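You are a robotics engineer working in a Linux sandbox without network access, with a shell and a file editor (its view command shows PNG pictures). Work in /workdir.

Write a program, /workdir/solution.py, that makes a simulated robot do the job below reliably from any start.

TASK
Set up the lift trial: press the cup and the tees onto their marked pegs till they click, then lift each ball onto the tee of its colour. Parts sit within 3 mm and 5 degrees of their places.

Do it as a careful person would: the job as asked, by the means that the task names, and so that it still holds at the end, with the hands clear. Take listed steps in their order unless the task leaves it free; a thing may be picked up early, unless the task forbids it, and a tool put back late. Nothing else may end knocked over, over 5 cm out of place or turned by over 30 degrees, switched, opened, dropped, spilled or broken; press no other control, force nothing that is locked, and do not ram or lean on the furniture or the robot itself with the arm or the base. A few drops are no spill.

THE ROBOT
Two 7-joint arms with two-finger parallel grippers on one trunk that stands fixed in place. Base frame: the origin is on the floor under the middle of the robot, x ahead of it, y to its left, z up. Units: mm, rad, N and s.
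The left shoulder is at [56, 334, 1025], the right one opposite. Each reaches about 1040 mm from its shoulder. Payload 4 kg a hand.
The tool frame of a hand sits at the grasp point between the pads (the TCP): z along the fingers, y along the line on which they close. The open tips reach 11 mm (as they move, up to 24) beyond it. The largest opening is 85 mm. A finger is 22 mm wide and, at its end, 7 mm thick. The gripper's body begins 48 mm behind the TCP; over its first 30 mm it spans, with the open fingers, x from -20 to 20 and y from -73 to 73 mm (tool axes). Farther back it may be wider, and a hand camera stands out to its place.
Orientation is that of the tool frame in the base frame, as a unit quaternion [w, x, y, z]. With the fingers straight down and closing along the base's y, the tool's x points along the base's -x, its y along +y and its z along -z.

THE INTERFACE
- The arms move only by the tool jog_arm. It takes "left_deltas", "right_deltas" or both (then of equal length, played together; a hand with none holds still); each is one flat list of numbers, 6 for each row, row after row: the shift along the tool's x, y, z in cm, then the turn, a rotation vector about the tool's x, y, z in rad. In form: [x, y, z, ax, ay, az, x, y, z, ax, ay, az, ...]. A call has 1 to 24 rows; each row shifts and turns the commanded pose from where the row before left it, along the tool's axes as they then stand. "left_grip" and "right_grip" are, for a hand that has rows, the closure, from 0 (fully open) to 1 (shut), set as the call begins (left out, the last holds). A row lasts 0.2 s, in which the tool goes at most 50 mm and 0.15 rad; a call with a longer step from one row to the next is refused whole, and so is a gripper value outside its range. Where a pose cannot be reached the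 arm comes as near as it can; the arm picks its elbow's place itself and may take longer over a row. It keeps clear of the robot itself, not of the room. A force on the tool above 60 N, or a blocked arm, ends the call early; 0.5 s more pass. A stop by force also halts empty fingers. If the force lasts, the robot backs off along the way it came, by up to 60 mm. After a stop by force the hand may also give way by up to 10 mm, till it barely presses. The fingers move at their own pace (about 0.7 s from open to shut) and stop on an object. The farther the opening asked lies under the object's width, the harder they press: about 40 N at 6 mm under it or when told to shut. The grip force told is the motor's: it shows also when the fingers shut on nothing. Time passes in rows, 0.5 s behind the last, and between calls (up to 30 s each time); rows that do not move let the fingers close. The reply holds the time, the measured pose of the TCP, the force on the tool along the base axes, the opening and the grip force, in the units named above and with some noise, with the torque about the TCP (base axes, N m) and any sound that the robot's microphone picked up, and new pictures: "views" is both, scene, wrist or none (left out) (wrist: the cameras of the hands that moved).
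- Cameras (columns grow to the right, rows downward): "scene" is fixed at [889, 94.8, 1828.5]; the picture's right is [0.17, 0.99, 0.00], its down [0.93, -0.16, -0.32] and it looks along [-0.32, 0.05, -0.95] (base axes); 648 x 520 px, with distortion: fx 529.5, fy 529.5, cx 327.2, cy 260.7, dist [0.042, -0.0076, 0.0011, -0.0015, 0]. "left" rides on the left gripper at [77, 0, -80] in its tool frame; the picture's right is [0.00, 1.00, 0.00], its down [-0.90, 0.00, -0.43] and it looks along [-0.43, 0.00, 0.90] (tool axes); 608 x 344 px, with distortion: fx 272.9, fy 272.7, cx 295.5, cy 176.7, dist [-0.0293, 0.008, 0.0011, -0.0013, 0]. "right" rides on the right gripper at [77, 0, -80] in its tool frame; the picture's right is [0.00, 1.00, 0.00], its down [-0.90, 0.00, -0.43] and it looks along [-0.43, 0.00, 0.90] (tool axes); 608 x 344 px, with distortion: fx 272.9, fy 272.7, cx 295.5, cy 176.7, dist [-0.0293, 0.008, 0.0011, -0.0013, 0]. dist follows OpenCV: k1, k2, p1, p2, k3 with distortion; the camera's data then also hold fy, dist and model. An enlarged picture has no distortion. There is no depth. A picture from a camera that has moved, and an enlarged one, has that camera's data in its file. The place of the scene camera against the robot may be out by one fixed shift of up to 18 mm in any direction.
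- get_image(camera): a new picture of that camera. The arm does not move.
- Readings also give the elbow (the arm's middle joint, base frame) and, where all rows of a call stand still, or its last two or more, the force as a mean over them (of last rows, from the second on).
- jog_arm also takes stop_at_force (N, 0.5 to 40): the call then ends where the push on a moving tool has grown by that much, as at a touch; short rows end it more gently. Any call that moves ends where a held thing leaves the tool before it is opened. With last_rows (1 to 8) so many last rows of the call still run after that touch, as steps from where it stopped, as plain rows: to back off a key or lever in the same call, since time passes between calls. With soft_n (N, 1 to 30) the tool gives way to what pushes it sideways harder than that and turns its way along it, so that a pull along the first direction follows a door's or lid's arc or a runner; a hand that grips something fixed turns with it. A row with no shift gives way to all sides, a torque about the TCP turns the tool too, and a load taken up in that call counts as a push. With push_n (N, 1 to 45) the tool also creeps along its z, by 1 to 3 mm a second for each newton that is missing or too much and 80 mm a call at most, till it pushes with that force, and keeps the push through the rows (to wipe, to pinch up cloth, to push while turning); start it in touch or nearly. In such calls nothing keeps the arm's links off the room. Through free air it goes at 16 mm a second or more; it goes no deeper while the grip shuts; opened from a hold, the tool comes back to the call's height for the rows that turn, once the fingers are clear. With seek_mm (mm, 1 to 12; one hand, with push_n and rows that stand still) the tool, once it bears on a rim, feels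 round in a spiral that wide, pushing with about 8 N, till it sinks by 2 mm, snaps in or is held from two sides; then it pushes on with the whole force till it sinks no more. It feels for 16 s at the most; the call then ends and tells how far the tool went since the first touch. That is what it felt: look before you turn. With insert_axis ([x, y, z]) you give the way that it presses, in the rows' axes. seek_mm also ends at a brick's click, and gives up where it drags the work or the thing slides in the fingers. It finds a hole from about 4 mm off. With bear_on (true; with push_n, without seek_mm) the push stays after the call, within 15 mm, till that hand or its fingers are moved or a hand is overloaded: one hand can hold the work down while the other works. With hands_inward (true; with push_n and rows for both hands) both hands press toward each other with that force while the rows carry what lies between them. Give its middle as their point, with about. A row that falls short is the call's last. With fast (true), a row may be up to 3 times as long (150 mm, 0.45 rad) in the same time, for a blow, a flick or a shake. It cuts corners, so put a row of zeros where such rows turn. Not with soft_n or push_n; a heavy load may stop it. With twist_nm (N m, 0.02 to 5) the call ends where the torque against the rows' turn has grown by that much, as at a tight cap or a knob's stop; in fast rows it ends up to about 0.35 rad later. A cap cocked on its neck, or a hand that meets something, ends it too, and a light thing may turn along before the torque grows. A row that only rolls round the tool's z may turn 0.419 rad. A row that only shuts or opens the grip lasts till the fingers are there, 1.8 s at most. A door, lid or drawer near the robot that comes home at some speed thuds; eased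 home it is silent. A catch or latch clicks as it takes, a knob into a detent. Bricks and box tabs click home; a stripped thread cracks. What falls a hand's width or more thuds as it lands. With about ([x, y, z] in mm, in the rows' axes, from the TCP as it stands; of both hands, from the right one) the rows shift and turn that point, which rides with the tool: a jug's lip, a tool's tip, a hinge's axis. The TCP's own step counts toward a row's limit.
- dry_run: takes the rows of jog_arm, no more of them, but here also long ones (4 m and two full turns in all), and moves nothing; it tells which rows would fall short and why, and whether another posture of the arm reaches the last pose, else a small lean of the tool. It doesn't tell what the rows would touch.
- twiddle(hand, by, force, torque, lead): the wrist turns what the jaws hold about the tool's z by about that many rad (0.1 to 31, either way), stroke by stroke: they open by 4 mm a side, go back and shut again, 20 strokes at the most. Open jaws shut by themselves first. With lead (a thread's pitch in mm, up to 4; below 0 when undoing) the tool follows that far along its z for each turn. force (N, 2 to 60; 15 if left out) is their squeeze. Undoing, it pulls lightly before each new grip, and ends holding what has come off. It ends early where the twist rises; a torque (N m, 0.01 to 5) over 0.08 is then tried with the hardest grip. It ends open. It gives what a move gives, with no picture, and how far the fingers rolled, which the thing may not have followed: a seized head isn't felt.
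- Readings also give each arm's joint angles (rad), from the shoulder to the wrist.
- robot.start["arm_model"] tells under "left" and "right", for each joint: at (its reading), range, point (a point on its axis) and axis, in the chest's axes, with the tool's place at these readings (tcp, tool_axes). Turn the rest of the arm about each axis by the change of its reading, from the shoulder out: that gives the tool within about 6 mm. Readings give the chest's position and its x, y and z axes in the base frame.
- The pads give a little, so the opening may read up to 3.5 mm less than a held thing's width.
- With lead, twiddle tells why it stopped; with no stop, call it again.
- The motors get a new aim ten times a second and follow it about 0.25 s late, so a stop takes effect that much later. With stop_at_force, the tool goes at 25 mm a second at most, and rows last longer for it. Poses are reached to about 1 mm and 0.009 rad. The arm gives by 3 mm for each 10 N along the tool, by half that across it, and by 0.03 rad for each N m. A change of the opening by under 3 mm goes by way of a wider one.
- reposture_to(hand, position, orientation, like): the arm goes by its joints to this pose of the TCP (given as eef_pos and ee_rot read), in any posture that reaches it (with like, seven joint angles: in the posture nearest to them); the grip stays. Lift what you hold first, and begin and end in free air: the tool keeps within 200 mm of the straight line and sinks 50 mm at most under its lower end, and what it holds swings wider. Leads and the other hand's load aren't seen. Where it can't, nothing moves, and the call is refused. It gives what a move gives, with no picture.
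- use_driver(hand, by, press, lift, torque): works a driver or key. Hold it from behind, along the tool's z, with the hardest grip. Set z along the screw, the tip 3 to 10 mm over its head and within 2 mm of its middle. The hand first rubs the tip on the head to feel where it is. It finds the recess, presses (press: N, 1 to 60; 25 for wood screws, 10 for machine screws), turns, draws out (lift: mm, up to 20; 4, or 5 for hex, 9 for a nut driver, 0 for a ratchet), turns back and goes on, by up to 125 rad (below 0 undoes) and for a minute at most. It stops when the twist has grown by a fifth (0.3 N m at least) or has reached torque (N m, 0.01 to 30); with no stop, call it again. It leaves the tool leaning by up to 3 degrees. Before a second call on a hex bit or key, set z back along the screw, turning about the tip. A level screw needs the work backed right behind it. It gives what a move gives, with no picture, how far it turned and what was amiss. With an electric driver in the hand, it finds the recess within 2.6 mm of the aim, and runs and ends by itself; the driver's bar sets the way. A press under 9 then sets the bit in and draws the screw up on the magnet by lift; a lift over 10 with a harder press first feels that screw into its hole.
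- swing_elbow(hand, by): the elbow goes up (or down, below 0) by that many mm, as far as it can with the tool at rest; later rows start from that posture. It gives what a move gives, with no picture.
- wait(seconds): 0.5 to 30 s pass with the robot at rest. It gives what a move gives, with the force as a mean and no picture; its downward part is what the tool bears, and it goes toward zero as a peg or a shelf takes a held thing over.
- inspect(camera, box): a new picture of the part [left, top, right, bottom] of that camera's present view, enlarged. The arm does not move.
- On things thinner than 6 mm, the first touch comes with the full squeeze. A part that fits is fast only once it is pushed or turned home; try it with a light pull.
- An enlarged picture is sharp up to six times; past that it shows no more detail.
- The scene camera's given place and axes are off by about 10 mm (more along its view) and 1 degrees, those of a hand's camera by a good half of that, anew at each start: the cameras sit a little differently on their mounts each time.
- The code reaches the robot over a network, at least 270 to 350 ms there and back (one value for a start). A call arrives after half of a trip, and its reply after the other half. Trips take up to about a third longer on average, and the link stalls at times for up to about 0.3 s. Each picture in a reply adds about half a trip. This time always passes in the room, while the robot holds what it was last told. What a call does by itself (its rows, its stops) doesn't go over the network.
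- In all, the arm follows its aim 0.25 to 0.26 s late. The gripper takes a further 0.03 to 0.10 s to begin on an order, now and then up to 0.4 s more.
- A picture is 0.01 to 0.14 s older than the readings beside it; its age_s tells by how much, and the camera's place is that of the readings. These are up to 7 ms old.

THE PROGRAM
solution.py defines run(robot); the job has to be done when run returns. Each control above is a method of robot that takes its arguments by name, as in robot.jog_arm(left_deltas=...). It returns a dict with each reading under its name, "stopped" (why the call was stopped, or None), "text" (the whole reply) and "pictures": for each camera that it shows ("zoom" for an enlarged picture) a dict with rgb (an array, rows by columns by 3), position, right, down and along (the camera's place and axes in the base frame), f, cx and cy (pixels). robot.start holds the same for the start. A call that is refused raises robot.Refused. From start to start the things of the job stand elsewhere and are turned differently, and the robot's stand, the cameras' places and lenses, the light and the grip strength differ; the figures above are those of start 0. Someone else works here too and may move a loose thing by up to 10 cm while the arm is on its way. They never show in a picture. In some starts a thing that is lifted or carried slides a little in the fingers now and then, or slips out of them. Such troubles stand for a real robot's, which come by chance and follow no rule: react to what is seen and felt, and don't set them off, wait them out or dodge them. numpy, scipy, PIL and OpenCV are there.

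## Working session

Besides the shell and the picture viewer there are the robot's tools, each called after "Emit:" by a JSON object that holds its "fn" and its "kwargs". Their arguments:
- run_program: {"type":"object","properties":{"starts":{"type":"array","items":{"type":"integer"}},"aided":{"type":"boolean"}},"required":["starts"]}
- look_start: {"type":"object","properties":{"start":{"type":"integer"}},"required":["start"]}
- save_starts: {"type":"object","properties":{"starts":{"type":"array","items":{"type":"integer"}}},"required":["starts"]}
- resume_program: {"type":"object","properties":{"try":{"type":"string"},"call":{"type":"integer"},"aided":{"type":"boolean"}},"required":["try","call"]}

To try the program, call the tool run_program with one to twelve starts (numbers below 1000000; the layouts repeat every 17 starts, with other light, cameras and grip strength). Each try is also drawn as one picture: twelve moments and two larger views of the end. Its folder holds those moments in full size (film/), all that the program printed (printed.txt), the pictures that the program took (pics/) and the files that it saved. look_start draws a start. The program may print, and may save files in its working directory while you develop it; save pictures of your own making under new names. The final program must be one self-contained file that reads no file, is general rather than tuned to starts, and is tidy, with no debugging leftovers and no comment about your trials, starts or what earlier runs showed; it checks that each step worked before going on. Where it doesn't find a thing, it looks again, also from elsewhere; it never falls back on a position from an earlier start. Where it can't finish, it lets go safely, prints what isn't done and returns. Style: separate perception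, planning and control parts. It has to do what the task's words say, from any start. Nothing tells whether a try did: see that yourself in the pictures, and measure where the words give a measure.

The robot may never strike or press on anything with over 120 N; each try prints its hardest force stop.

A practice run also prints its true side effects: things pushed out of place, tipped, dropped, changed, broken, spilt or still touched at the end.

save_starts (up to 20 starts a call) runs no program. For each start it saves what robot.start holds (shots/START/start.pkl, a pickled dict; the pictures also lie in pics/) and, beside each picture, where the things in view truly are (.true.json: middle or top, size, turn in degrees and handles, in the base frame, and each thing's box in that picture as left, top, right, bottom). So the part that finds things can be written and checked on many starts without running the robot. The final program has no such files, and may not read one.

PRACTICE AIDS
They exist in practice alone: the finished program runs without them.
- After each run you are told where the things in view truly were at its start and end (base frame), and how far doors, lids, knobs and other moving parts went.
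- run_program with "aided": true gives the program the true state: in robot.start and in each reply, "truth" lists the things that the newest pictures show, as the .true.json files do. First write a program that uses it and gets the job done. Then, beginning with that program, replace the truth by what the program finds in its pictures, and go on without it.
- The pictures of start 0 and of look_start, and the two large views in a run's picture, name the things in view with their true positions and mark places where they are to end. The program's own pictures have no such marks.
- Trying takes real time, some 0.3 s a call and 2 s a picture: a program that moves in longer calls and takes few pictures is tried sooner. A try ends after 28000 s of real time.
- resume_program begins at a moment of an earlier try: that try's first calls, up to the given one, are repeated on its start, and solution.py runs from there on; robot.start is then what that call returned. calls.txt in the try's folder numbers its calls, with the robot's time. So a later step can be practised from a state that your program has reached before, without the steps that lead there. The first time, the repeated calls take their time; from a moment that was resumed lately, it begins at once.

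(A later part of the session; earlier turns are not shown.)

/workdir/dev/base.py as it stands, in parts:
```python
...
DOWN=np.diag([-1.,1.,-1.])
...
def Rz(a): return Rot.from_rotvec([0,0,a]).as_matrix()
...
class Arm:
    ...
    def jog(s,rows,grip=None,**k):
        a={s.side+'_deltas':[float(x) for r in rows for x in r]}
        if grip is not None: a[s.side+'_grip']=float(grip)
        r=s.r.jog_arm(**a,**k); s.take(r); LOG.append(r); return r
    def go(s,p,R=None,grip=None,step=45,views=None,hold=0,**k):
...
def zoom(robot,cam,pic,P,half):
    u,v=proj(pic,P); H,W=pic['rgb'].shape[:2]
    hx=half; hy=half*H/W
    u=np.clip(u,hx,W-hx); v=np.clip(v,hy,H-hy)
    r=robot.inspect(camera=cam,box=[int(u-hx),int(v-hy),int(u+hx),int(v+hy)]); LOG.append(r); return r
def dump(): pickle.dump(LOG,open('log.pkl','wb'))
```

View /workdir/runs/003_start0/film.png

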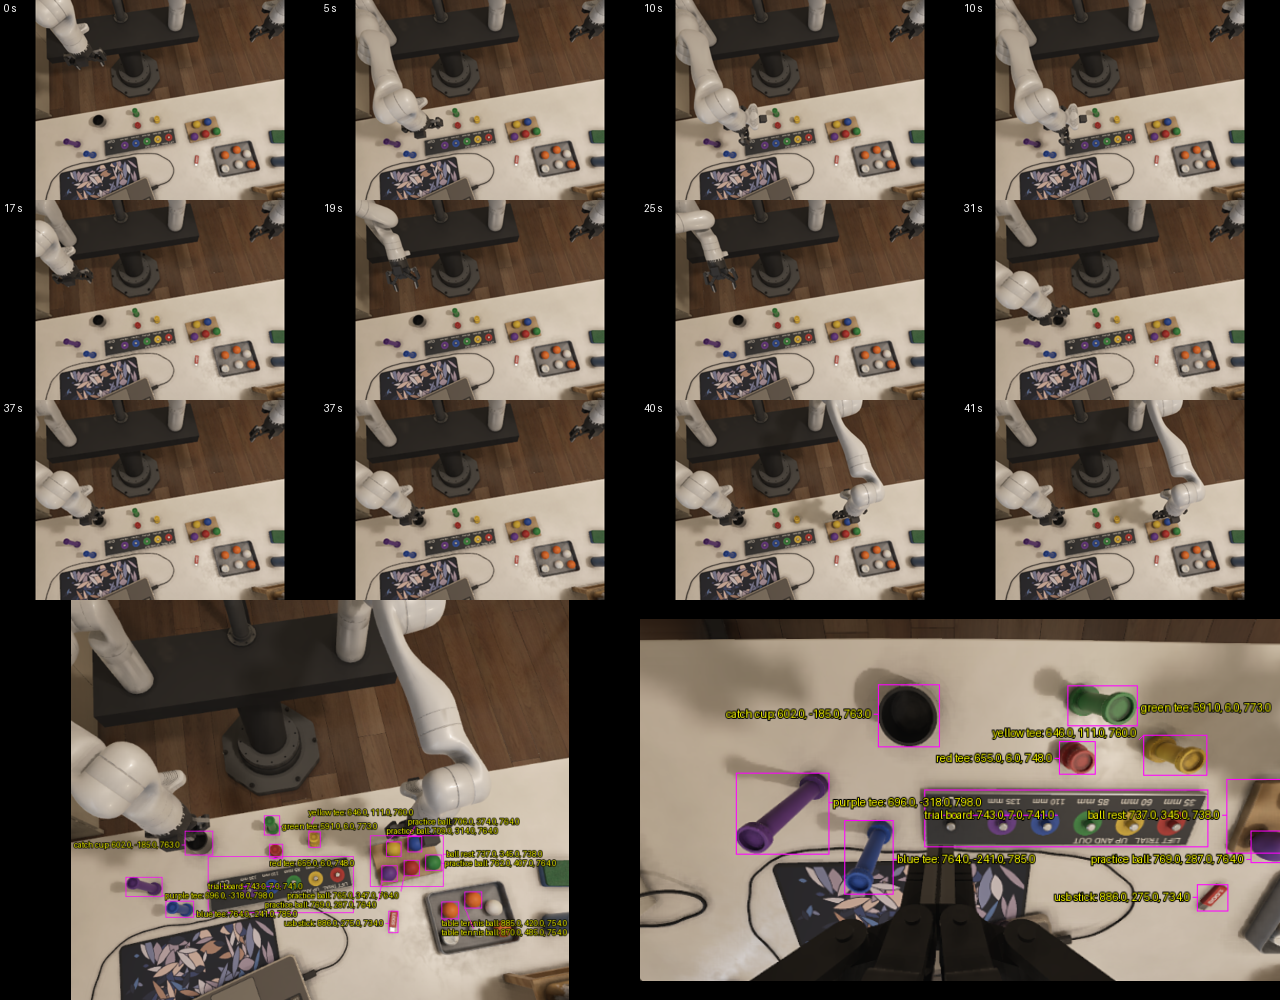

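```bash
cd /workdir; cat > dev/showlog.py <<'E'
import pickle,sys
L=pickle.load(open(sys.argv[1]+'/log.pkl','rb'))
std=('time','left_','right_','chest')
for i,r in enumerate(L):
    ex=[l for l in r['text'].split('\n') if not l.startswith(std)]
    print(i,r.get('time'),r['stopped'],ex)
E
python3 dev/showlog.py runs/003_start0; cat > dev/mont.py <<'E'
import sys,numpy as np
from PIL import Image, ImageDraw
out=sys.argv[1]; cols=int(sys.argv[2]); fs=sys.argv[3:]
ims=[Image.open(f).convert('RGB') for f in fs]
W=max(i.width for i in ims);H=max(i.height for i in ims)
M=Image.new('RGB',(W*cols,H*((len(ims)+cols-1)//cols)))
for k,(i,f) in enumerate(zip(ims,fs)):
    ImageDraw.Draw(i).text((3,3),f.split('/')[-1],fill=(255,255,0))
    M.paste(i,((k%cols)*W,(k//cols)*H))
M.save(out)
E
cd runs/003_start0/pics; python3 ../../../dev/mont.py /workdir/v/a.png 3 004_zoom.png 009_right.png 01[0-4]_zoom.png 016_zoom.png 017_zoom.png 021_zoom.png 022_zoom.png 027_zoom.png
```

```text
0 4.1 None ["right joints allow a turn about the tool's z of: [0.0, 0.0]"]
1 5.3 None ['right hand out of reach, approached as far as the arm can: row 1 (row 1: joint 4 at its end (1 is at the shoulder); short by 41.0 mm and 0.0 rad)', "right joints allow a turn about the tool's z of: [5.76, -0.175]"]
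2 None None ['2.99 times; it has an f, cx and cy of its own']
3 None None ['6.00 times; it has an f, cx and cy of its own']
4 9.9 None ["right joints allow a turn about the tool's z of: [4.189, -1.745]"]
5 13.5 None ["right joints allow a turn about the tool's z of: [5.76, -0.175]"]
6 16.6 None ["right joints allow a turn about the tool's z of: [5.934, -1.222]"]
7 19.4 None ["right joints allow a turn about the tool's z of: [3.84, -2.443]"]
8 None None ['3.67 times; it has an f, cx and cy of its own']
9 None None ['3.61 times; it has an f, cx and cy of its own']
10 None None ['3.62 times; it has an f, cx and cy of its own']
11 None None ['3.77 times; it has an f, cx and cy of its own']
12 None None ['5.99 times; it has an f, cx and cy of its own']
13 25.3 None ['right hand out of reach, approached as far as the arm can: row 1 (row 1: joint 4 at its end (1 is at the shoulder); short by 33.0 mm and 0.0 rad)', "right joints allow a turn about the tool's z of: [4.014, -2.269]"]
14 None None ['2.01 times; it has an f, cx and cy of its own']
15 None None ['2.00 times; it has an f, cx and cy of its own']
16 28.8 None ["right joints allow a turn about the tool's z of: [5.76, -1.222]"]
17 30.7 None ["right joints allow a turn about the tool's z of: [5.76, -0.698]"]
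18 None None ['3.76 times; it has an f, cx and cy of its own']
19 None None ['3.70 times; it has an f, cx and cy of its own']
20 34.1 None ["right joints allow a turn about the tool's z of: [5.76, -0.698]"]
21 36.5 None ["right joints allow a turn about the tool's z of: [5.76, -0.698]"]
22 39.7 None ["left joints allow a turn about the tool's z of: [6.283, 0.0]"]
23 None None ['2.51 times; it has an f, cx and cy of its own']
```

View /workdir/v/a.png

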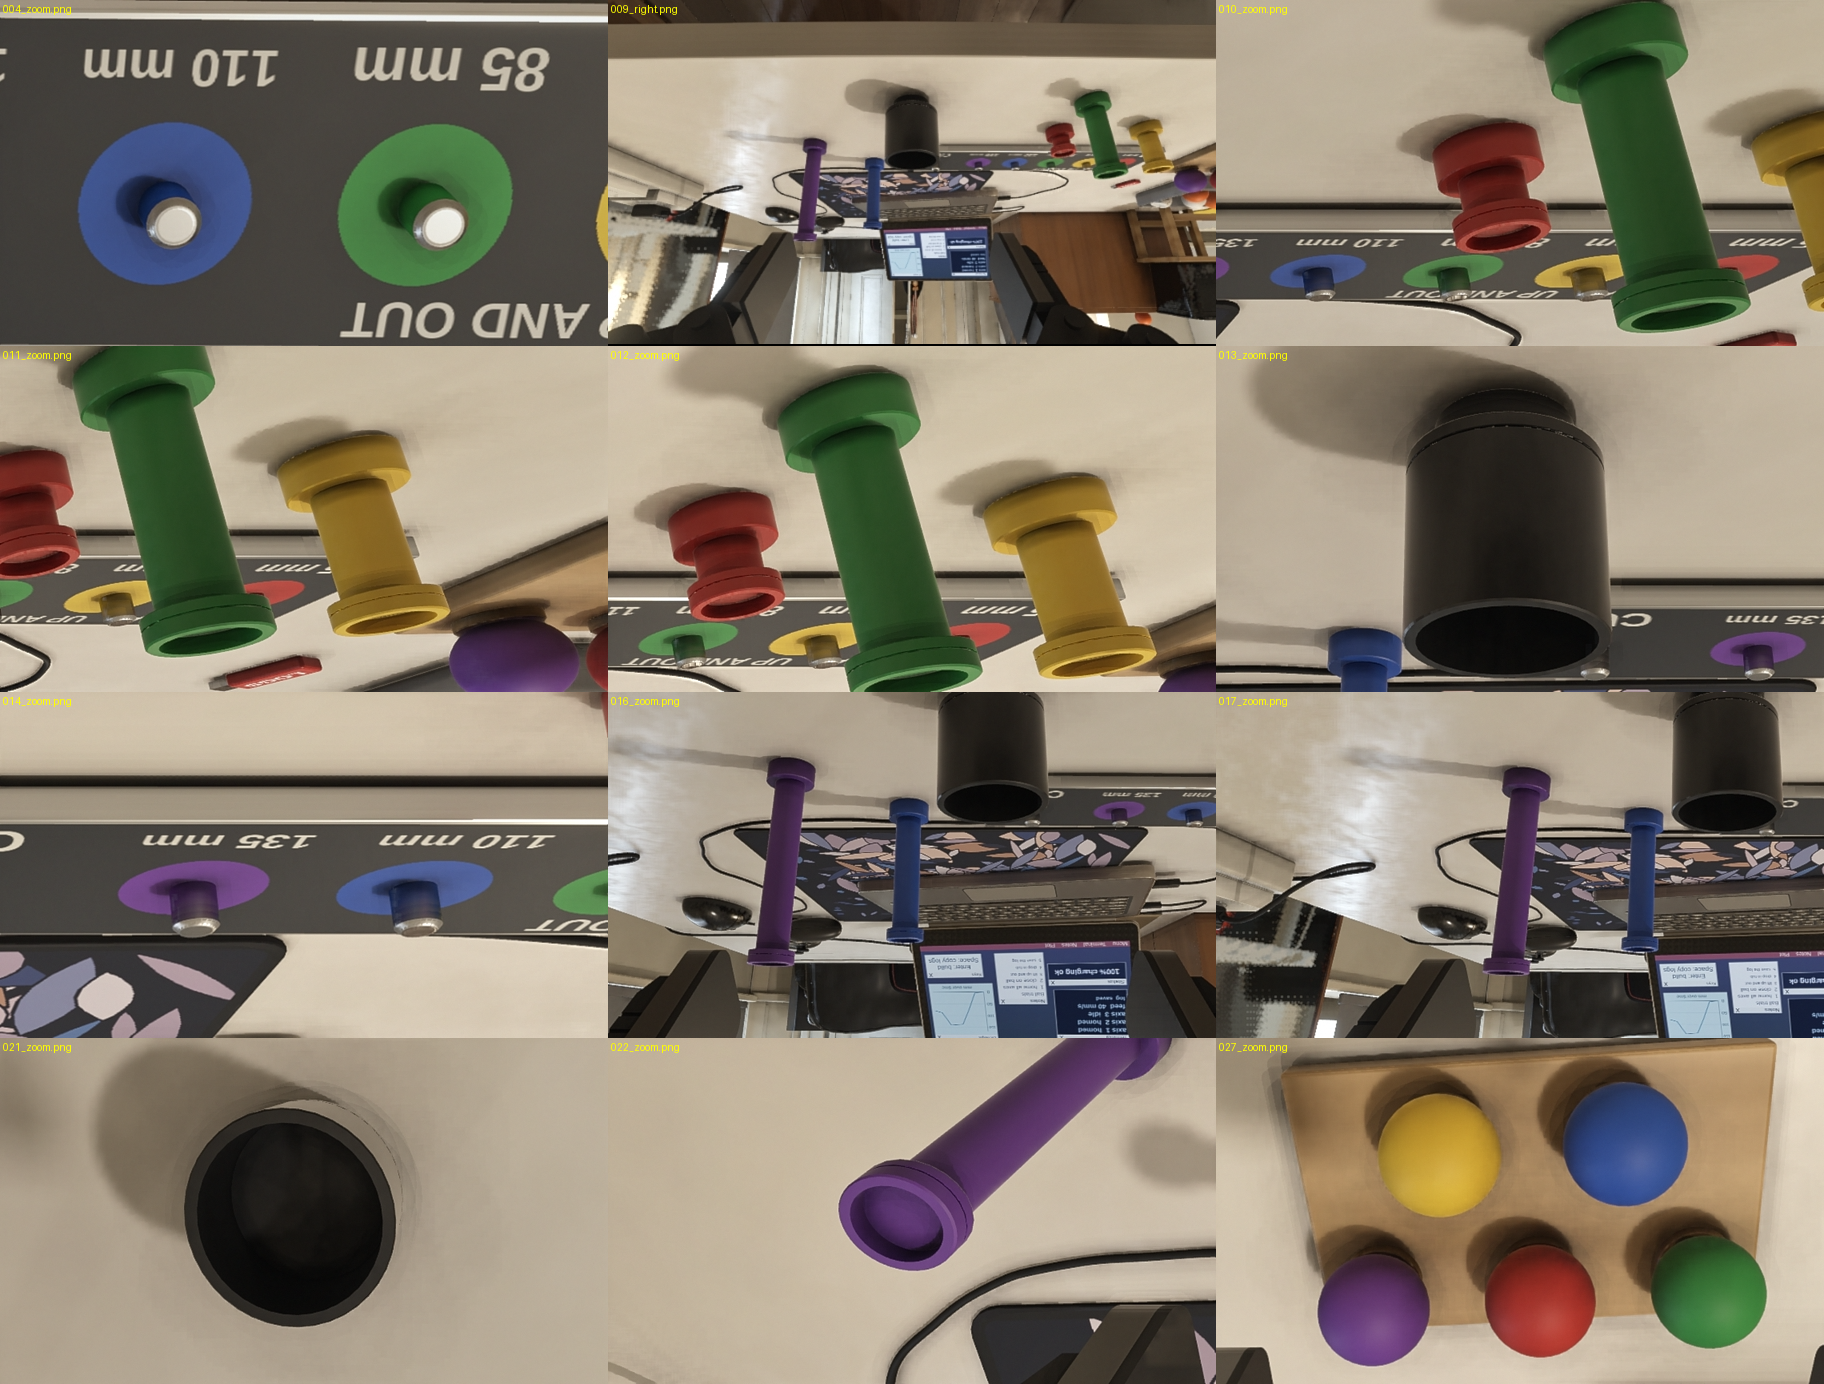

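```bash
cd /workdir; cat >> dev/base.py <<'E'
def pose(psi,th):
    psi=math.radians(psi); th=math.radians(th)
    z=np.array([math.sin(th)*math.cos(psi),math.sin(th)*math.sin(psi),-math.cos(th)])
    x=np.array([math.cos(th)*math.cos(psi),math.cos(th)*math.sin(psi),math.sin(th)])
    return np.column_stack([x,np.cross(z,x),z])
def flip(a,robot):
    m=robot.start['arm_model'][a.side]
    s=np.sign(np.dot(m['axis'][6],m['tool_axes'][2]))
    d=-np.sign(a.last[a.side+'_joint angles'][6])*s
    a.jog([[0,0,0,0,0,d*math.pi/8]]*8); a.cR=a.cR@Rz(math.pi)
def extra(r):
    std=('time','left_','right_','chest','right joints','left joints')
    e=[l for l in r['text'].split('\n') if not l.startswith(std)]
    if e: print('   >>',e)
E
cat dev/base.py > solution.py; cat >> solution.py <<'E'
def run(robot):
    T={t['name']:np.array(t['centre']) for t in robot.start['truth']}
    a=Arm(robot,'right'); a.cR=DOWN
    flip(a,robot)
    B=T['trial board']
    for p,psi,th in [((660,-40,930),20,30),((680,40,930),60,35),((660,-100,930),-25,35),((640,-40,960),20,55),((600,-120,930),60,10),((700,80,900),30,30)]:
        r=a.go(p,pose(psi,th)); extra(r)
        r=a.go(p,hold=1); r=a.go(p,hold=2,views='wrist')
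        pic=r['pictures']['right']
        for dy in (110,0,-110): zoom(robot,'right',pic,B+[0,dy,0],80)
    p=np.array([660.,-40,930])
    a.go(p,pose(20,30),hold=3)
    for d in [(0.5,0,0),(0.5,0,0),(0.5,0,0),(-0.5,0,0),(-0.5,0,0),(0,0.5,0),(0,0.5,0),(0,-0.5,0),(0,-.5,0),(0,0,.5),(0,0,.5),(0,0,-.5),(0,0,-.5),(0,0,-20),(0,0,20)]:
        p=p+d; a.go(p,hold=1)
    a.go([600,-200,950],pose(15,40))
    for p,psi,th,names in [((490,-30,800),20,80,['red tee','green tee','yellow tee']),((490,-200,800),10,80,['catch cup'])]:
        r=a.go((p[0],p[1],900),pose(psi,th)); extra(r)
        r=a.go(p,pose(psi,th),hold=2,views='both'); extra(r)
        for n in names: zoom(robot,'right',r['pictures']['right'],T[n],110)
        r=a.go((p[0],p[1],900),pose(psi,th))
    r=a.go([600,-200,950],pose(15,30),hold=2)
    for g in (0,0.25,0.5,0.65,0.75): 
        a.go([600,-200,950],grip=g,hold=4,views='both')
    b=Arm(robot,'left'); b.cR=DOWN
    flip(b,robot)
    r=b.go([600,400,950],pose(0,30)); extra(r)
    r=b.go([700,340,900],pose(0,30),hold=2,views='both'); extra(r)
    r=b.go([560,200,900],pose(-60,60)); extra(r)
    r=b.go([580,120,900],pose(-80,80),hold=2,views='both'); extra(r)
    dump()
E
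```

```text
(no output)
```

Emit:
{"fn": "run_program", "kwargs": {"starts": [0], "aided": true}}

```text
start 0: the program ran to its end; ended at 113 s after 75 calls; force stops 0; side effects: none; picture: runs/004_start0/film.png
truly, at the start (base frame, mm): trial board middle [743.0, 7.0, 741.0], turned -90.0 degrees; practice ball middle [765.0, 347.0, 764.0], turned -177.0 degrees; practice ball middle [709.0, 314.0, 764.0], turned -177.0 degrees; practice ball middle [762.0, 407.0, 764.0], turned -177.0 degrees; practice ball middle [706.0, 374.0, 764.0], turned -177.0 degrees; practice ball middle [769.0, 287.0, 764.0], turned -177.0 degrees; red tee middle [655.0, 6.0, 748.0], turned -80.0 degrees; yellow tee middle [646.0, 111.0, 760.0], turned -110.0 degrees; green tee middle [591.0, 6.0, 773.0], turned -73.0 degrees; blue tee middle [764.0, -241.0, 785.0], turned -106.0 degrees; purple tee middle [696.0, -318.0, 798.0], turned -60.0 degrees; catch cup middle [602.0, -185.0, 763.0], turned -98.0 degrees
truly, at the end (base frame, mm): trial board middle [743.0, 7.0, 741.0], turned -90.0 degrees; practice ball middle [765.0, 347.0, 764.0], turned -177.0 degrees; practice ball middle [709.0, 314.0, 764.0], turned -177.0 degrees; practice ball middle [762.0, 407.0, 764.0], turned -177.0 degrees; practice ball middle [706.0, 374.0, 764.0], turned -177.0 degrees; practice ball middle [769.0, 287.0, 764.0], turned -177.0 degrees; red tee middle [655.0, 6.0, 748.0], turned -80.0 degrees; yellow tee middle [646.0, 111.0, 760.0], turned -110.0 degrees; green tee middle [591.0, 6.0, 773.0], turned -73.0 degrees; blue tee middle [764.0, -241.0, 785.0], turned -106.0 degrees; purple tee middle [696.0, -318.0, 798.0], turned -60.0 degrees; catch cup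 middle [602.0, -185.0, 763.0], turned -98.0 degrees; ball rest middle [737.0, 345.0, 738.0], turned -87.0 degrees; usb stick middle [886.0, 275.0, 734.0], turned -110.0 degrees; gamepad plug middle [973.0, 39.0, 742.0], turned 13.0 degrees; gamepad cord middle [934.0, -240.0, 733.0]
truly, parts that move: space bar slides from 0 (shut) to 1 (open) mm: -0 at the start, -0 to -0 on the way, -0 at the end
 -200  900] -> [490.4 -53.1 901.5] rot err [1.000e-04 6.000e-04 1.534e-01] t 79.2 F [-1.1, -0.4, 0.9] gap 85.1 0.1 q [0.471, 1.166, -0.562, 2.531, -0.478, -2.046, 0.251] None
   >> ['right hand out of reach, approached as far as the arm can: row 1 (row 1: joint 4, 6 at its end (1 is at the shoulder); short by 22.0 mm and 0.017 rad)']
go right [ 490 -200  800] -> [492.4 -50.7 802.7] rot err [1.000e-04 6.000e-04 1.534e-01] t 81.0 F [-0.5, 0.3, -0.4] gap 85.1 0.1 q [0.696, 1.386, -0.215, 2.388, -0.492, -2.049, -0.087] None
go right [ 490 -200  900] -> [492.9 -50.4 902.1] rot err [-0.0014  0.0004  0.1521] t 83.4 F [-0.5, -0.5, 1.0] gap 85.1 0.2 q [0.812, 1.031, -0.108, 2.532, -0.564, -1.801, -0.14] None
go right [ 600 -200  950] -> [600.8 -36.3 951. ] rot err [-0.0021 -0.0038  0.1524] t 87.1 F [0.0, 0.3, -0.5] gap 85.1 0.0 q [0.96, 0.552, 0.658, 1.688, -0.614, 0.531, 0.41] None
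go right [ 600 -200  950] -> [600.7 -36.2 951.1] rot err [-0.0021 -0.0038  0.1524] t 89.0 F [0.3, 0.3, -0.2] gap 85.1 0.0 q [0.96, 0.552, 0.658, 1.689, -0.614, 0.531, 0.412] None
go right [ 600 -200  950] -> [600.7 -36.3 951.1] rot err [-0.0021 -0.0038  0.1524] t 91.4 F [-0.1, 1.1, -0.9] gap 64.5 0.1 q [0.96, 0.552, 0.658, 1.689, -0.614, 0.531, 0.412] None
go right [ 600 -200  950] -> [600.7 -36.3 951.1] rot err [-0.0021 -0.0038  0.1524] t 93.9 F [0.2, -0.7, 0.7] gap 42.0 0.0 q [0.96, 0.552, 0.658, 1.689, -0.614, 0.531, 0.412] None
go right [ 600 -200  950] -> [600.7 -36.3 951.1] rot err [-0.0021 -0.0038  0.1524] t 96.3 F [0.2, 0.4, 0.0] gap 29.9 0.1 q [0.96, 0.552, 0.658, 1.689, -0.614, 0.531, 0.412] None
go right [ 600 -200  950] -> [600.7 -36.3 951.1] rot err [-0.0021 -0.0038  0.1524] t 98.7 F [0.6, 0.4, 0.2] gap 21.0 0.1 q [0.96, 0.552, 0.658, 1.689, -0.614, 0.531, 0.412] None
go left [600 400 950] -> [596.9 399.7 953.9] rot err [-0.0039  0.0016 -0.001 ] t 105.8 F [-0.7, 0.1, 0.1] gap 85.3 0.1 q [-0.983, 0.71, -1.269, 1.873, 1.157, 0.733, -0.812] None
go left [700 340 900] -> [696.8 340.9 903.2] rot err [-0.0039  0.0016 -0.001 ] t 107.6 F [-0.4, -0.8, -0.3] gap 85.3 0.1 q [-0.618, 0.887, -1.07, 1.627, 1.288, 0.775, -0.927] None
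go left [560 200 900] -> [558.8 198.3 901.1] rot err [ 0.001  -0.0037 -0.001 ] t 110.6 F [0.4, 0.4, -0.1] gap 85.3 0.0 q [-0.901, 0.977, -0.972, 2.068, 1.929, -0.279, -0.599] None
go left [580 120 900] -> [579.3 120.2 901.3] rot err [-0.0008  0.0018 -0.0005] t 112.7 F [-0.1, 0.0, -1.0] gap 85.3 0.1 q [-0.698, 1.257, -0.853, 1.721, 2.222, -0.764, -0.661] None
```

```bash
cd /workdir; cat runs/004_start0/printed.txt | cut -c1-230 | head -44; ls runs/004_start0/pics | grep png | tr '\n' ' '
```

```text
go right [660 -40 930] -> [658.5 -39.7 930.6] rot err [ 0.0005  0.0061 -0.0052] t 5.5 F [-0.3, 0.3, 0.6] gap 85.1 0.0 q [1.035, 0.794, 0.997, 1.529, -1.005, 0.749, 0.606] None
go right [660 -40 930] -> [658.1 -39.4 930.5] rot err [ 0.0025  0.0026 -0.0029] t 6.8 F [0.3, 0.5, -0.3] gap 85.1 0.0 q [1.035, 0.792, 0.995, 1.536, -1.011, 0.742, 0.611] None
go right [660 -40 930] -> [658.1 -39.4 930.4] rot err [ 0.0011  0.0023 -0.0053] t 8.2 F [0.2, -0.2, -0.9] gap 85.1 0.0 q [1.035, 0.792, 0.995, 1.536, -1.011, 0.744, 0.611] None
go right [680  40 930] -> [678.6  39.3 930.5] rot err [-0.0025 -0.0034  0.0036] t 12.0 F [0.9, -0.3, 0.4] gap 85.1 0.1 q [0.705, 0.824, 0.628, 1.293, -1.134, 0.927, 1.339] None
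go right [680  40 930] -> [678.4  39.6 930.6] rot err [ 0.0018 -0.0009  0.0013] t 13.2 F [-0.8, 0.7, -0.5] gap 85.1 0.0 q [0.703, 0.824, 0.627, 1.297, -1.138, 0.925, 1.34] None
go right [680  40 930] -> [678.3  39.6 930.4] rot err [ 0.0018 -0.0009  0.0013] t 14.7 F [0.1, -0.1, -0.3] gap 85.1 0.2 q [0.703, 0.824, 0.627, 1.297, -1.138, 0.925, 1.34] None
go right [ 660 -100  930] -> [660.3 -99.9 931.1] rot err [ 0.004  -0.0018  0.0002] t 19.4 F [1.0, -0.2, 0.2] gap 85.1 0.2 q [1.246, 1.086, 1.426, 1.47, -0.881, 0.906, -0.344] None
go right [ 660 -100  930] -> [660.3 -99.9 930.6] rot err [ 0.0016 -0.0012  0.0014] t 20.6 F [0.2, 0.6, 0.8] gap 85.1 0.1 q [1.246, 1.086, 1.426, 1.468, -0.881, 0.906, -0.342] None
go right [ 660 -100  930] -> [660.3 -99.9 930.6] rot err [ 0.0034 -0.0017  0.002 ] t 22.1 F [0.1, -0.4, 0.1] gap 85.1 0.0 q [1.246, 1.086, 1.426, 1.468, -0.881, 0.906, -0.342] None
go right [640 -40 960] -> [638.9 -38.7 960.8] rot err [-0.0003 -0.0046 -0.0031] t 26.7 F [-0.2, 0.6, 0.5] gap 85.1 0.0 q [0.513, 0.522, -0.035, 1.981, -0.51, -0.361, 0.384] None
go right [640 -40 960] -> [639.2 -39.1 960.2] rot err [-0.0007 -0.0029 -0.0029] t 27.9 F [0.1, -0.6, -0.1] gap 85.1 0.1 q [0.511, 0.524, -0.037, 1.981, -0.508, -0.361, 0.382] None
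go right [640 -40 960] -> [639.2 -39.1 960.3] rot err [-0.0007 -0.0029 -0.0029] t 29.4 F [0.5, -0.5, -0.2] gap 85.1 0.0 q [0.513, 0.524, -0.037, 1.981, -0.508, -0.361, 0.382] None
go right [ 600 -120  930] -> [ 600.9 -121.   930.7] rot err [ 0.0027 -0.0065 -0.0026] t 33.5 F [-0.1, 0.4, 0.8] gap 85.1 0.0 q [0.274, 0.639, -0.052, 1.354, -0.099, 1.016, 0.778] None
go right [ 600 -120  930] -> [ 600.9 -121.   929.8] rot err [-0.     -0.0055 -0.0053] t 34.7 F [-1.2, 0.5, -0.8] gap 85.1 0.1 q [0.276, 0.639, -0.051, 1.353, -0.099, 1.016, 0.777] None
go right [ 600 -120  930] -> [ 601.  -121.   929.9] rot err [-0.     -0.0055 -0.0053] t 36.2 F [-0.9, 0.2, 0.8] gap 85.1 0.1 q [0.276, 0.639, -0.051, 1.353, -0.099, 1.016, 0.777] None
go right [700  80 900] -> [697.2  81.5 897.7] rot err [ 0.0038  0.003  -0.0007] t 39.9 F [0.2, 0.3, -0.1] gap 85.1 0.0 q [0.661, 0.862, 0.166, 1.15, -0.168, 0.62, 0.045] None
go right [700  80 900] -> [696.9  81.1 897.8] rot err [0.0033 0.0029 0.0011] t 41.1 F [-0.5, -0.3, 0.3] gap 85.1 0.0 q [0.66, 0.86, 0.164, 1.155, -0.169, 0.613, 0.049] None
go right [700  80 900] -> [696.9  81.1 897.7] rot err [0.0033 0.0029 0.0011] t 42.6 F [-0.1, -0.4, -0.1] gap 85.1 0.1 q [0.66, 0.86, 0.164, 1.155, -0.169, 0.613, 0.049] None
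go right [660. -40. 930.] -> [660.2 -37.7 928.1] rot err [-0.0019 -0.0007  0.0001] t 46.3 F [-0.2, 0.6, -0.2] gap 85.1 0.1 q [0.625, 0.635, 0.232, 1.511, -0.157, 0.49, -0.005] None
go right [660.5 -40.  930. ] -> [661.  -38.7 927.7] rot err [-0.0019 -0.0007  0.0001] t 47.6 F [-0.3, 0.1, 0.0] gap 85.1 0.1 q [0.634, 0.637, 0.251, 1.511, -0.183, 0.492, 0.017] None
go right [661. -40. 930.] -> [661.1 -38.7 928.9] rot err [-0.0019 -0.0007  0.0001] t 48.8 F [-0.5, -0.5, 0.1] gap 85.1 0.1 q [0.634, 0.635, 0.251, 1.51, -0.183, 0.496, 0.017] None
go right [661.5 -40.  930. ] -> [661.8 -39.9 928.7] rot err [-0.0019 -0.0007  0.0001] t 50.0 F [-0.1, -1.2, 0.1] gap 85.1 0.1 q [0.63, 0.635, 0.25, 1.508, -0.183, 0.496, 0.021] None
go right [661. -40. 930.] -> [660.7 -39.7 928.9] rot err [-0.0019 -0.0007  0.0001] t 51.3 F [-0.1, 0.7, -0.3] gap 85.1 0.0 q [0.632, 0.634, 0.251, 1.511, -0.183, 0.494, 0.019] None
go right [660.5 -40.  930. ] -> [661.1 -39.6 930. ] rot err [-0.0019 -0.0007  0.0001] t 52.5 F [-0.2, 0.0, 1.1] gap 85.1 0.1 q [0.632, 0.632, 0.251, 1.51, -0.183, 0.497, 0.019] None
go right [660.5 -39.5 930. ] -> [661.  -39.6 929.8] rot err [-0.0019 -0.0007  0.0001] t 53.8 F [-0.3, 0.4, -0.2] gap 85.1 0.1 q [0.632, 0.634, 0.251, 1.51, -0.183, 0.497, 0.019] None
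go right [660.5 -39.  930. ] -> [661.1 -38.5 929.8] rot err [-0.0019 -0.0007  0.0001] t 55.1 F [-1.0, 0.6, 0.3] gap 85.1 0.0 q [0.634, 0.634, 0.253, 1.508, -0.182, 0.497, 0.017] None
go right [660.5 -39.5 930. ] -> [660.8 -39.7 929.8] rot err [-0.0019 -0.0007  0.0001] t 56.3 F [-1.3, 0.0, -0.9] gap 85.1 0.0 q [0.632, 0.634, 0.251, 1.51, -0.183, 0.497, 0.019] None
go right [660.5 -40.  930. ] -> [660.8 -39.7 929.8] rot err [-0.0019 -0.0007  0.0001] t 57.6 F [0.0, 0.4, 0.5] gap 85.1 0.0 q [0.632, 0.634, 0.251, 1.51, -0.183, 0.497, 0.019] None
go right [660.5 -40.  930.5] -> [660.8 -39.7 931.1] rot err [-0.0019 -0.0007  0.0001] t 58.8 F [-0.1, -0.6, -0.2] gap 85.1 0.0 q [0.632, 0.632, 0.251, 1.508, -0.182, 0.499, 0.019] None
go right [660.5 -40.  931. ] -> [660.7 -39.7 931. ] rot err [-0.0019 -0.0007  0.0001] t 60.1 F [0.5, 0.4, 0.5] gap 85.1 0.1 q [0.632, 0.632, 0.251, 1.51, -0.182, 0.499, 0.019] None
go right [660.5 -40.  930.5] -> [660.7 -39.7 931. ] rot err [-0.0019 -0.0007  0.0001] t 61.3 F [0.4, -0.2, -0.5] gap 85.1 0.1 q [0.632, 0.632, 0.251, 1.51, -0.182, 0.499, 0.019] None
go right [660.5 -40.  930. ] -> [660.8 -40.6 929.7] rot err [-0.0019 -0.0007  0.0001] t 62.6 F [0.1, 0.2, -1.2] gap 85.1 0.1 q [0.63, 0.632, 0.25, 1.513, -0.183, 0.496, 0.021] None
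go right [660.5 -40.  910. ] -> [660.9 -40.3 909.6] rot err [-0.0019 -0.0007  0.0001] t 63.8 F [-0.5, 0.0, 0.2] gap 85.1 0.1 q [0.623, 0.658, 0.237, 1.534, -0.188, 0.445, 0.026] None
go right [660.5 -40.  930. ] -> [662.1 -39.8 931. ] rot err [-0.0019 -0.0007  0.0001] t 65.3 F [-0.2, 1.4, -0.2] gap 85.1 0.1 q [0.628, 0.634, 0.248, 1.506, -0.18, 0.501, 0.017] None
go right [ 600 -200  950] -> [ 601.  -200.6  949.2] rot err [ 0.001  -0.0039  0.0009] t 67.7 F [0.3, 0.3, -0.5] gap 85.1 0.1 q [0.166, 0.358, -0.063, 2.051, -0.22, 0.033, 0.264] None
go right [490 -30 900] -> [491.2 -32.4 900.8] rot err [-0.0013  0.0021 -0.0007] t 70.5 F [-0.3, 0.1, 0.0] gap 85.1 0.0 q [0.82, 1.021, -0.133, 2.501, -0.564, -1.772, -0.103] None
go right [490 -30 800] -> [489.2 -30.8 801.8] rot err [ 0.001  -0.0019  0.0003] t 73.1 F [0.0, -0.2, 0.8] gap 85.1 0.1 q [0.934, 1.34, 0.0, 2.367, -0.604, -1.869, -0.314] None
go right [490 -30 900] -> [489.1 -33.9 903.8] rot err [-0.0006 -0.0006  0.0021] t 76.4 F [-0.1, -0.7, 1.0] gap 85.1 0.0 q [0.983, 1.007, 0.075, 2.517, -0.572, -1.682, -0.262] None
go right [ 490 -200  900] -> [490.4 -53.1 901.5] rot err [1.000e-04 6.000e-04 1.534e-01] t 79.2 F [-1.1, -0.4, 0.9] gap 85.1 0.1 q [0.471, 1.166, -0.562, 2.531, -0.478, -2.046, 0.251] None
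   >> ['right hand out of reach, approached as far as the arm can: row 1 (row 1: joint 4, 6 at its end (1 is at the shoulder); short by 22.0 mm and 0.017 rad)']
go right [ 490 -200  800] -> [492.4 -50.7 802.7] rot err [1.000e-04 6.000e-04 1.534e-01] t 81.0 F [-0.5, 0.3, -0.4] gap 85.1 0.1 q [0.696, 1.386, -0.215, 2.388, -0.492, -2.049, -0.087] None
go right [ 490 -200  900] -> [492.9 -50.4 902.1] rot err [-0.0014  0.0004  0.1521] t 83.4 F [-0.5, -0.5, 1.0] gap 85.1 0.2 q [0.812, 1.031, -0.108, 2.532, -0.564, -1.801, -0.14] None
go right [ 600 -200  950] -> [600.8 -36.3 951. ] rot err [-0.0021 -0.0038  0.1524] t 87.1 F [0.0, 0.3, -0.5] gap 85.1 0.0 q [0.96, 0.552, 0.658, 1.688, -0.614, 0.531, 0.41] None
go right [ 600 -200  950] -> [600.7 -36.2 951.1] rot err [-0.0021 -0.0038  0.1524] t 89.0 F [0.3, 0.3, -0.2] gap 85.1 0.0 q [0.96, 0.552, 0.658, 1.689, -0.614, 0.531, 0.412] None
000_left.png 000_right.png 000_scene.png 005_right.png 006_zoom.png 007_zoom.png 008_zoom.png 012_right.png 013_zoom.png 014_zoom.png 015_zoom.png 019_right.png 020_zoom.png 021_zoom.png 022_zoom.png 026_right.png 027_zoom.png 028_zoom.png 029_zoom.png 033_right.png 034_zoom.png 035_zoom.png 036_zoom.png 040_right.png 041_zoom.png 042_zoom.png 043_zoom.png 067_right.png 067_scene.png 068_zoom.png 069_zoom.png 070_zoom.png 074_right.png 074_scene.png 075_zoom.png 079_right.png 079_scene.png 080_right.png 080_scene.png 081_right.png 081_scene.png 082_right.png 082_scene.png 083_right.png 083_scene.png 087_left.png 087_scene.png 089_left.png 089_scene.png 
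```

```bash
cd /workdir/runs/004_start0/pics; python3 ../../../dev/mont.py /workdir/v/a.png 3 005_right.png 012_right.png 019_right.png 026_right.png 007_zoom.png 028_zoom.png 068_zoom.png 069_zoom.png 082_right.png 087_left.png 089_left.png 079_right.png
```

```text
(no output)
```

View /workdir/v/a.png

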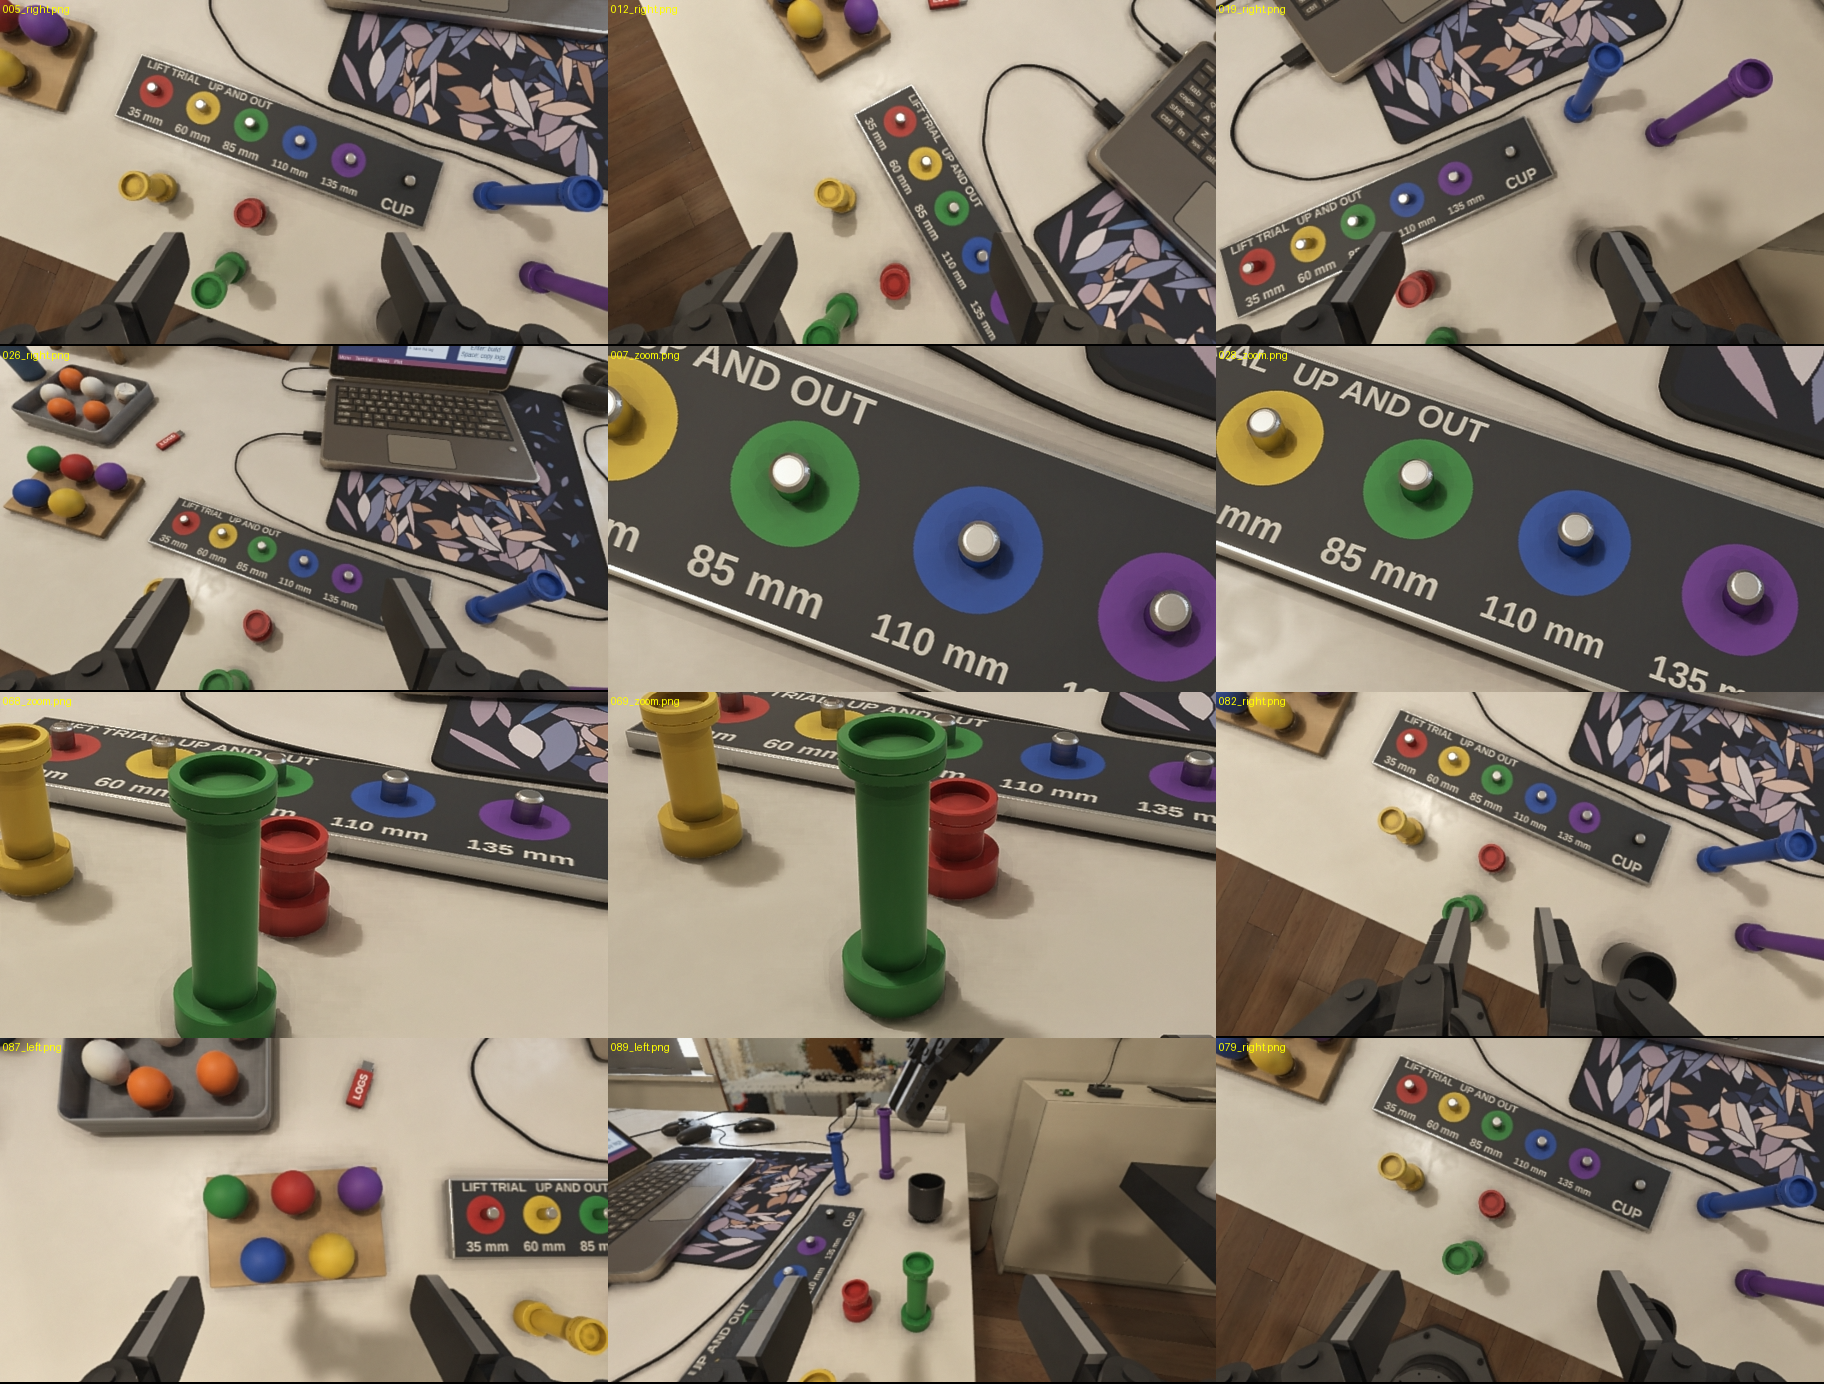

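```bash
cd /workdir; cat > dev/ba0.py <<'E'
import pickle,numpy as np,cv2
from scipy.spatial.transform import Rotation as Rot
from scipy.optimize import least_squares
from scipy import ndimage as ndi
class Cam:
    def __init__(s,pic,he=np.zeros(6)):
        s.pic=pic; s.rgb=pic['rgb']; s.f=pic['f']; s.fy=pic.get('fy',s.f); s.c=np.array([pic['cx'],pic['cy']]); s.dist=np.array(pic.get('dist',np.zeros(5)),float)
        R=np.column_stack([pic['right'],pic['down'],pic['along']]); u,_,v=np.linalg.svd(R); s.R0=u@v; s.p0=np.array(pic['position'],float)
        s.set(he)
    def set(s,he):
        s.p=s.p0+s.R0@he[:3]; s.R=s.R0@Rot.from_rotvec(he[3:]).as_matrix()
    def proj(s,P):
        q=(np.atleast_2d(P)-s.p)@s.R; x=q[:,0]/q[:,2]; y=q[:,1]/q[:,2]; r2=x*x+y*y; k1,k2,p1,p2,k3=s.dist
        g=1+k1*r2+k2*r2*r2+k3*r2**3
        return np.column_stack([(x*g+2*p1*x*y+p2*(r2+2*x*x))*s.f,(y*g+p1*(r2+2*y*y)+2*p2*x*y)*s.fy])+s.c
    def norm(s,uv):
        K=np.array([[s.f,0,s.c[0]],[0,s.fy,s.c[1]],[0,0,1]])
        n=cv2.undistortPoints(np.asarray(uv,float).reshape(-1,1,2),K,s.dist).reshape(-1,2)
        return np.column_stack([n,np.ones(len(n))])
    def plane(s,uv,z):
        d=s.norm(uv)@s.R.T
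        return s.p+d*((z-s.p[2])/d[:,2])[:,None]
HUE={'red':(170,8),'yellow':(17,32),'green':(45,85),'blue':(100,122),'purple':(125,155)}
def mask(rgb,c):
    h,s,v=cv2.split(cv2.cvtColor(rgb,cv2.COLOR_RGB2HSV)); a,b=HUE[c]
    m=((h>=a)&(h<=b)) if a<b else ((h>=a)|(h<=b))
    return m&(s>(130 if c=='yellow' else 80))&(v>40)
if __name__=='__main__':
  L=pickle.load(open('runs/004_start0/log.pkl','rb'))
  pics=[(k,p) for r in L for k,p in r['pictures'].items() if k in('right','zoom')][:24]
  nom={c:np.array([743,152-55*i,742.]) for i,c in enumerate(HUE)}
  for kind in ('right','zoom'):
    obs=[]
    for k,p in pics:
        if k!=kind: continue
        cam=Cam(p)
        for j,c in enumerate(HUE):
            m=mask(cam.rgb,c); n,lab,st,cen=cv2.connectedComponentsWithStats(m.astype(np.uint8))
            for i in range(1,n):
                if st[i,4]<150: continue
                if np.linalg.norm(cam.plane(cen[i:i+1],742)[0]-nom[c])>22: continue
                cont=max(cv2.findContours((lab==i).astype(np.uint8),cv2.RETR_EXTERNAL,cv2.CHAIN_APPROX_NONE)[0],key=len)[:,0].astype(float)
                P=cam.plane(cont,742)[:,:2]
                f=least_squares(lambda x:np.linalg.norm(P-x[:2],axis=1)-x[2],[*P.mean(0),18],loss='cauchy',f_scale=.5)
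                if np.mean(abs(f.fun)<1)<0.85: continue
                t=np.linspace(0,2*np.pi,60,endpoint=False); u=np.column_stack([np.cos(t),np.sin(t),0*t]); C=np.array([*f.x[:2],742])
                rr=np.linspace(-3,3,61); S=cam.proj((C+u[:,None]*(f.x[2]+rr)[None,:,None]).reshape(-1,3))
                img=cam.rgb.astype(float)
                prof=np.stack([ndi.map_coordinates(img[...,q],S.T[::-1],order=1,cval=np.nan) for q in range(3)],-1).reshape(60,61,3)
                a=prof[:,:10].mean(1); b=prof[:,-10:].mean(1); w=((prof-b[:,None])*(a-b)[:,None]).sum(-1)/((a-b)**2).sum(-1)[:,None]
                e=-3.05+w.sum(1)*0.1; ok=np.isfinite(e)&(abs(e)<2)
                uv=cam.proj(C+u[ok]*(f.x[2]+e[ok])[:,None])
                obs.append((cam,j,cam.norm(uv)))
    def res(x):
        out=[]
        for cam,j,n in obs:
            cam.set(x[:6]); d=n@cam.R.T; P=cam.p+d*((x[6]-cam.p[2])/d[:,2])[:,None]
            out.append(np.linalg.norm(P[:,:2]-x[8+2*j:10+2*j],axis=1)-x[7])
        return np.concatenate(out)
    x0=np.r_[np.zeros(6),742,18,np.concatenate([nom[c][:2] for c in HUE])]
    f=least_squares(res,x0,loss='soft_l1',f_scale=.3,x_scale=np.r_[1,1,1,.003,.003,.003,np.ones(12)])
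    np.set_printoptions(precision=4,suppress=True)
    print(kind,len(obs),'he',f.x[:6],'z,r',f.x[6:8],'rms',np.sqrt(np.mean(f.fun**2)),np.median(abs(f.fun)));print(f.x[8:].reshape(5,2), np.diff(f.x[8:].reshape(5,2),axis=0))
E
python3 dev/ba0.py
```

```text
right 22 he [ 4.4958 -0.2152 -3.1201  0.0052  0.0039 -0.0021] z,r [741.3302  19.2054] rms 0.19366179205521525 0.09868877932605002
[[746.5189 156.8191]
 [746.2702  98.8116]
 [746.0811  40.7719]
 [745.8543 -17.3288]
 [745.6289 -75.3355]] [[ -0.2487 -58.0075]
 [ -0.1891 -58.0397]
 [ -0.2268 -58.1008]
 [ -0.2254 -58.0067]]
zoom 28 he [ 4.5266 -0.3576 -3.1377  0.0064  0.0028 -0.0019] z,r [741.2755  19.2148] rms 0.13608702851632395 0.055700879201911135
[[746.6494 156.9239]
 [746.4127  98.8394]
 [746.1749  40.7917]
 [745.9611 -17.2899]
 [745.7508 -75.3063]] [[ -0.2367 -58.0845]
 [ -0.2378 -58.0477]
 [ -0.2138 -58.0816]
 [ -0.2103 -58.0164]]
```

```bash
cd /workdir; cat > dev/dims.py <<'E'
import sys; sys.path.insert(0,'dev')
from ba0 import *
from PIL import Image
L=pickle.load(open('runs/004_start0/log.pkl','rb'))
pics=[(k,p) for r in L for k,p in r['pictures'].items() if k in('right','zoom')]
he=np.array([4.5266,-0.3576,-3.1377,0.0064,0.0028,-0.0019])
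def circ(c,r,z):
    t=np.linspace(0,2*np.pi,90); return np.column_stack([c[0]+r*np.cos(t),c[1]+r*np.sin(t),0*t+z])
def draw(cam,circs,S=2):
    im=cv2.resize(cam.rgb,None,fx=S,fy=S,interpolation=cv2.INTER_CUBIC)
    im=(255*(im/255.)**0.7).astype(np.uint8)
    for c,r,z in circs:
        for u in cam.proj(circ(c,r,z)):
            if abs(u).max()<3000: cv2.circle(im,tuple(int(v) for v in np.round((u+.5)*S-.5)),1,(0,255,255),-1)
    return im
def tee(c,H): return [(c,16,730),(c,16,742),(c,10,742),(c,14.5,730+H),(c,11,730+H),(c,14.5,730+H-7)]
def peg(c): return [(c,6,752),(c,6,741.3),(c,4.5,753)]
def cup(c): return [(c,28,796),(c,25,796),(c,28,742),(c,20,730)]
C=tee((655,6),35)+tee((591,6),85)+tee((646,111),60)+cup((602,-185))
for p in [(746.65,156.9),(746.4,98.8),(746.2,40.8),(746,-17.3),(745.75,-75.3),(745.5,-145)]: C+=peg(p)
L3=pickle.load(open('runs/003_start0/log.pkl','rb'))
p3=[p for r in L3 for k,p in r['pictures'].items() if k=='zoom']
ims=[draw(Cam(p,he),C) for p in (pics[26][1],pics[3][1],p3[5],pics[27][1])]
ims=[i[:680] for i in ims]
Image.fromarray(np.vstack([np.hstack(ims[:2]),np.hstack(ims[2:])])).save('v/a.png')
E
python3 dev/dims.py
```

```text
(no output)
```

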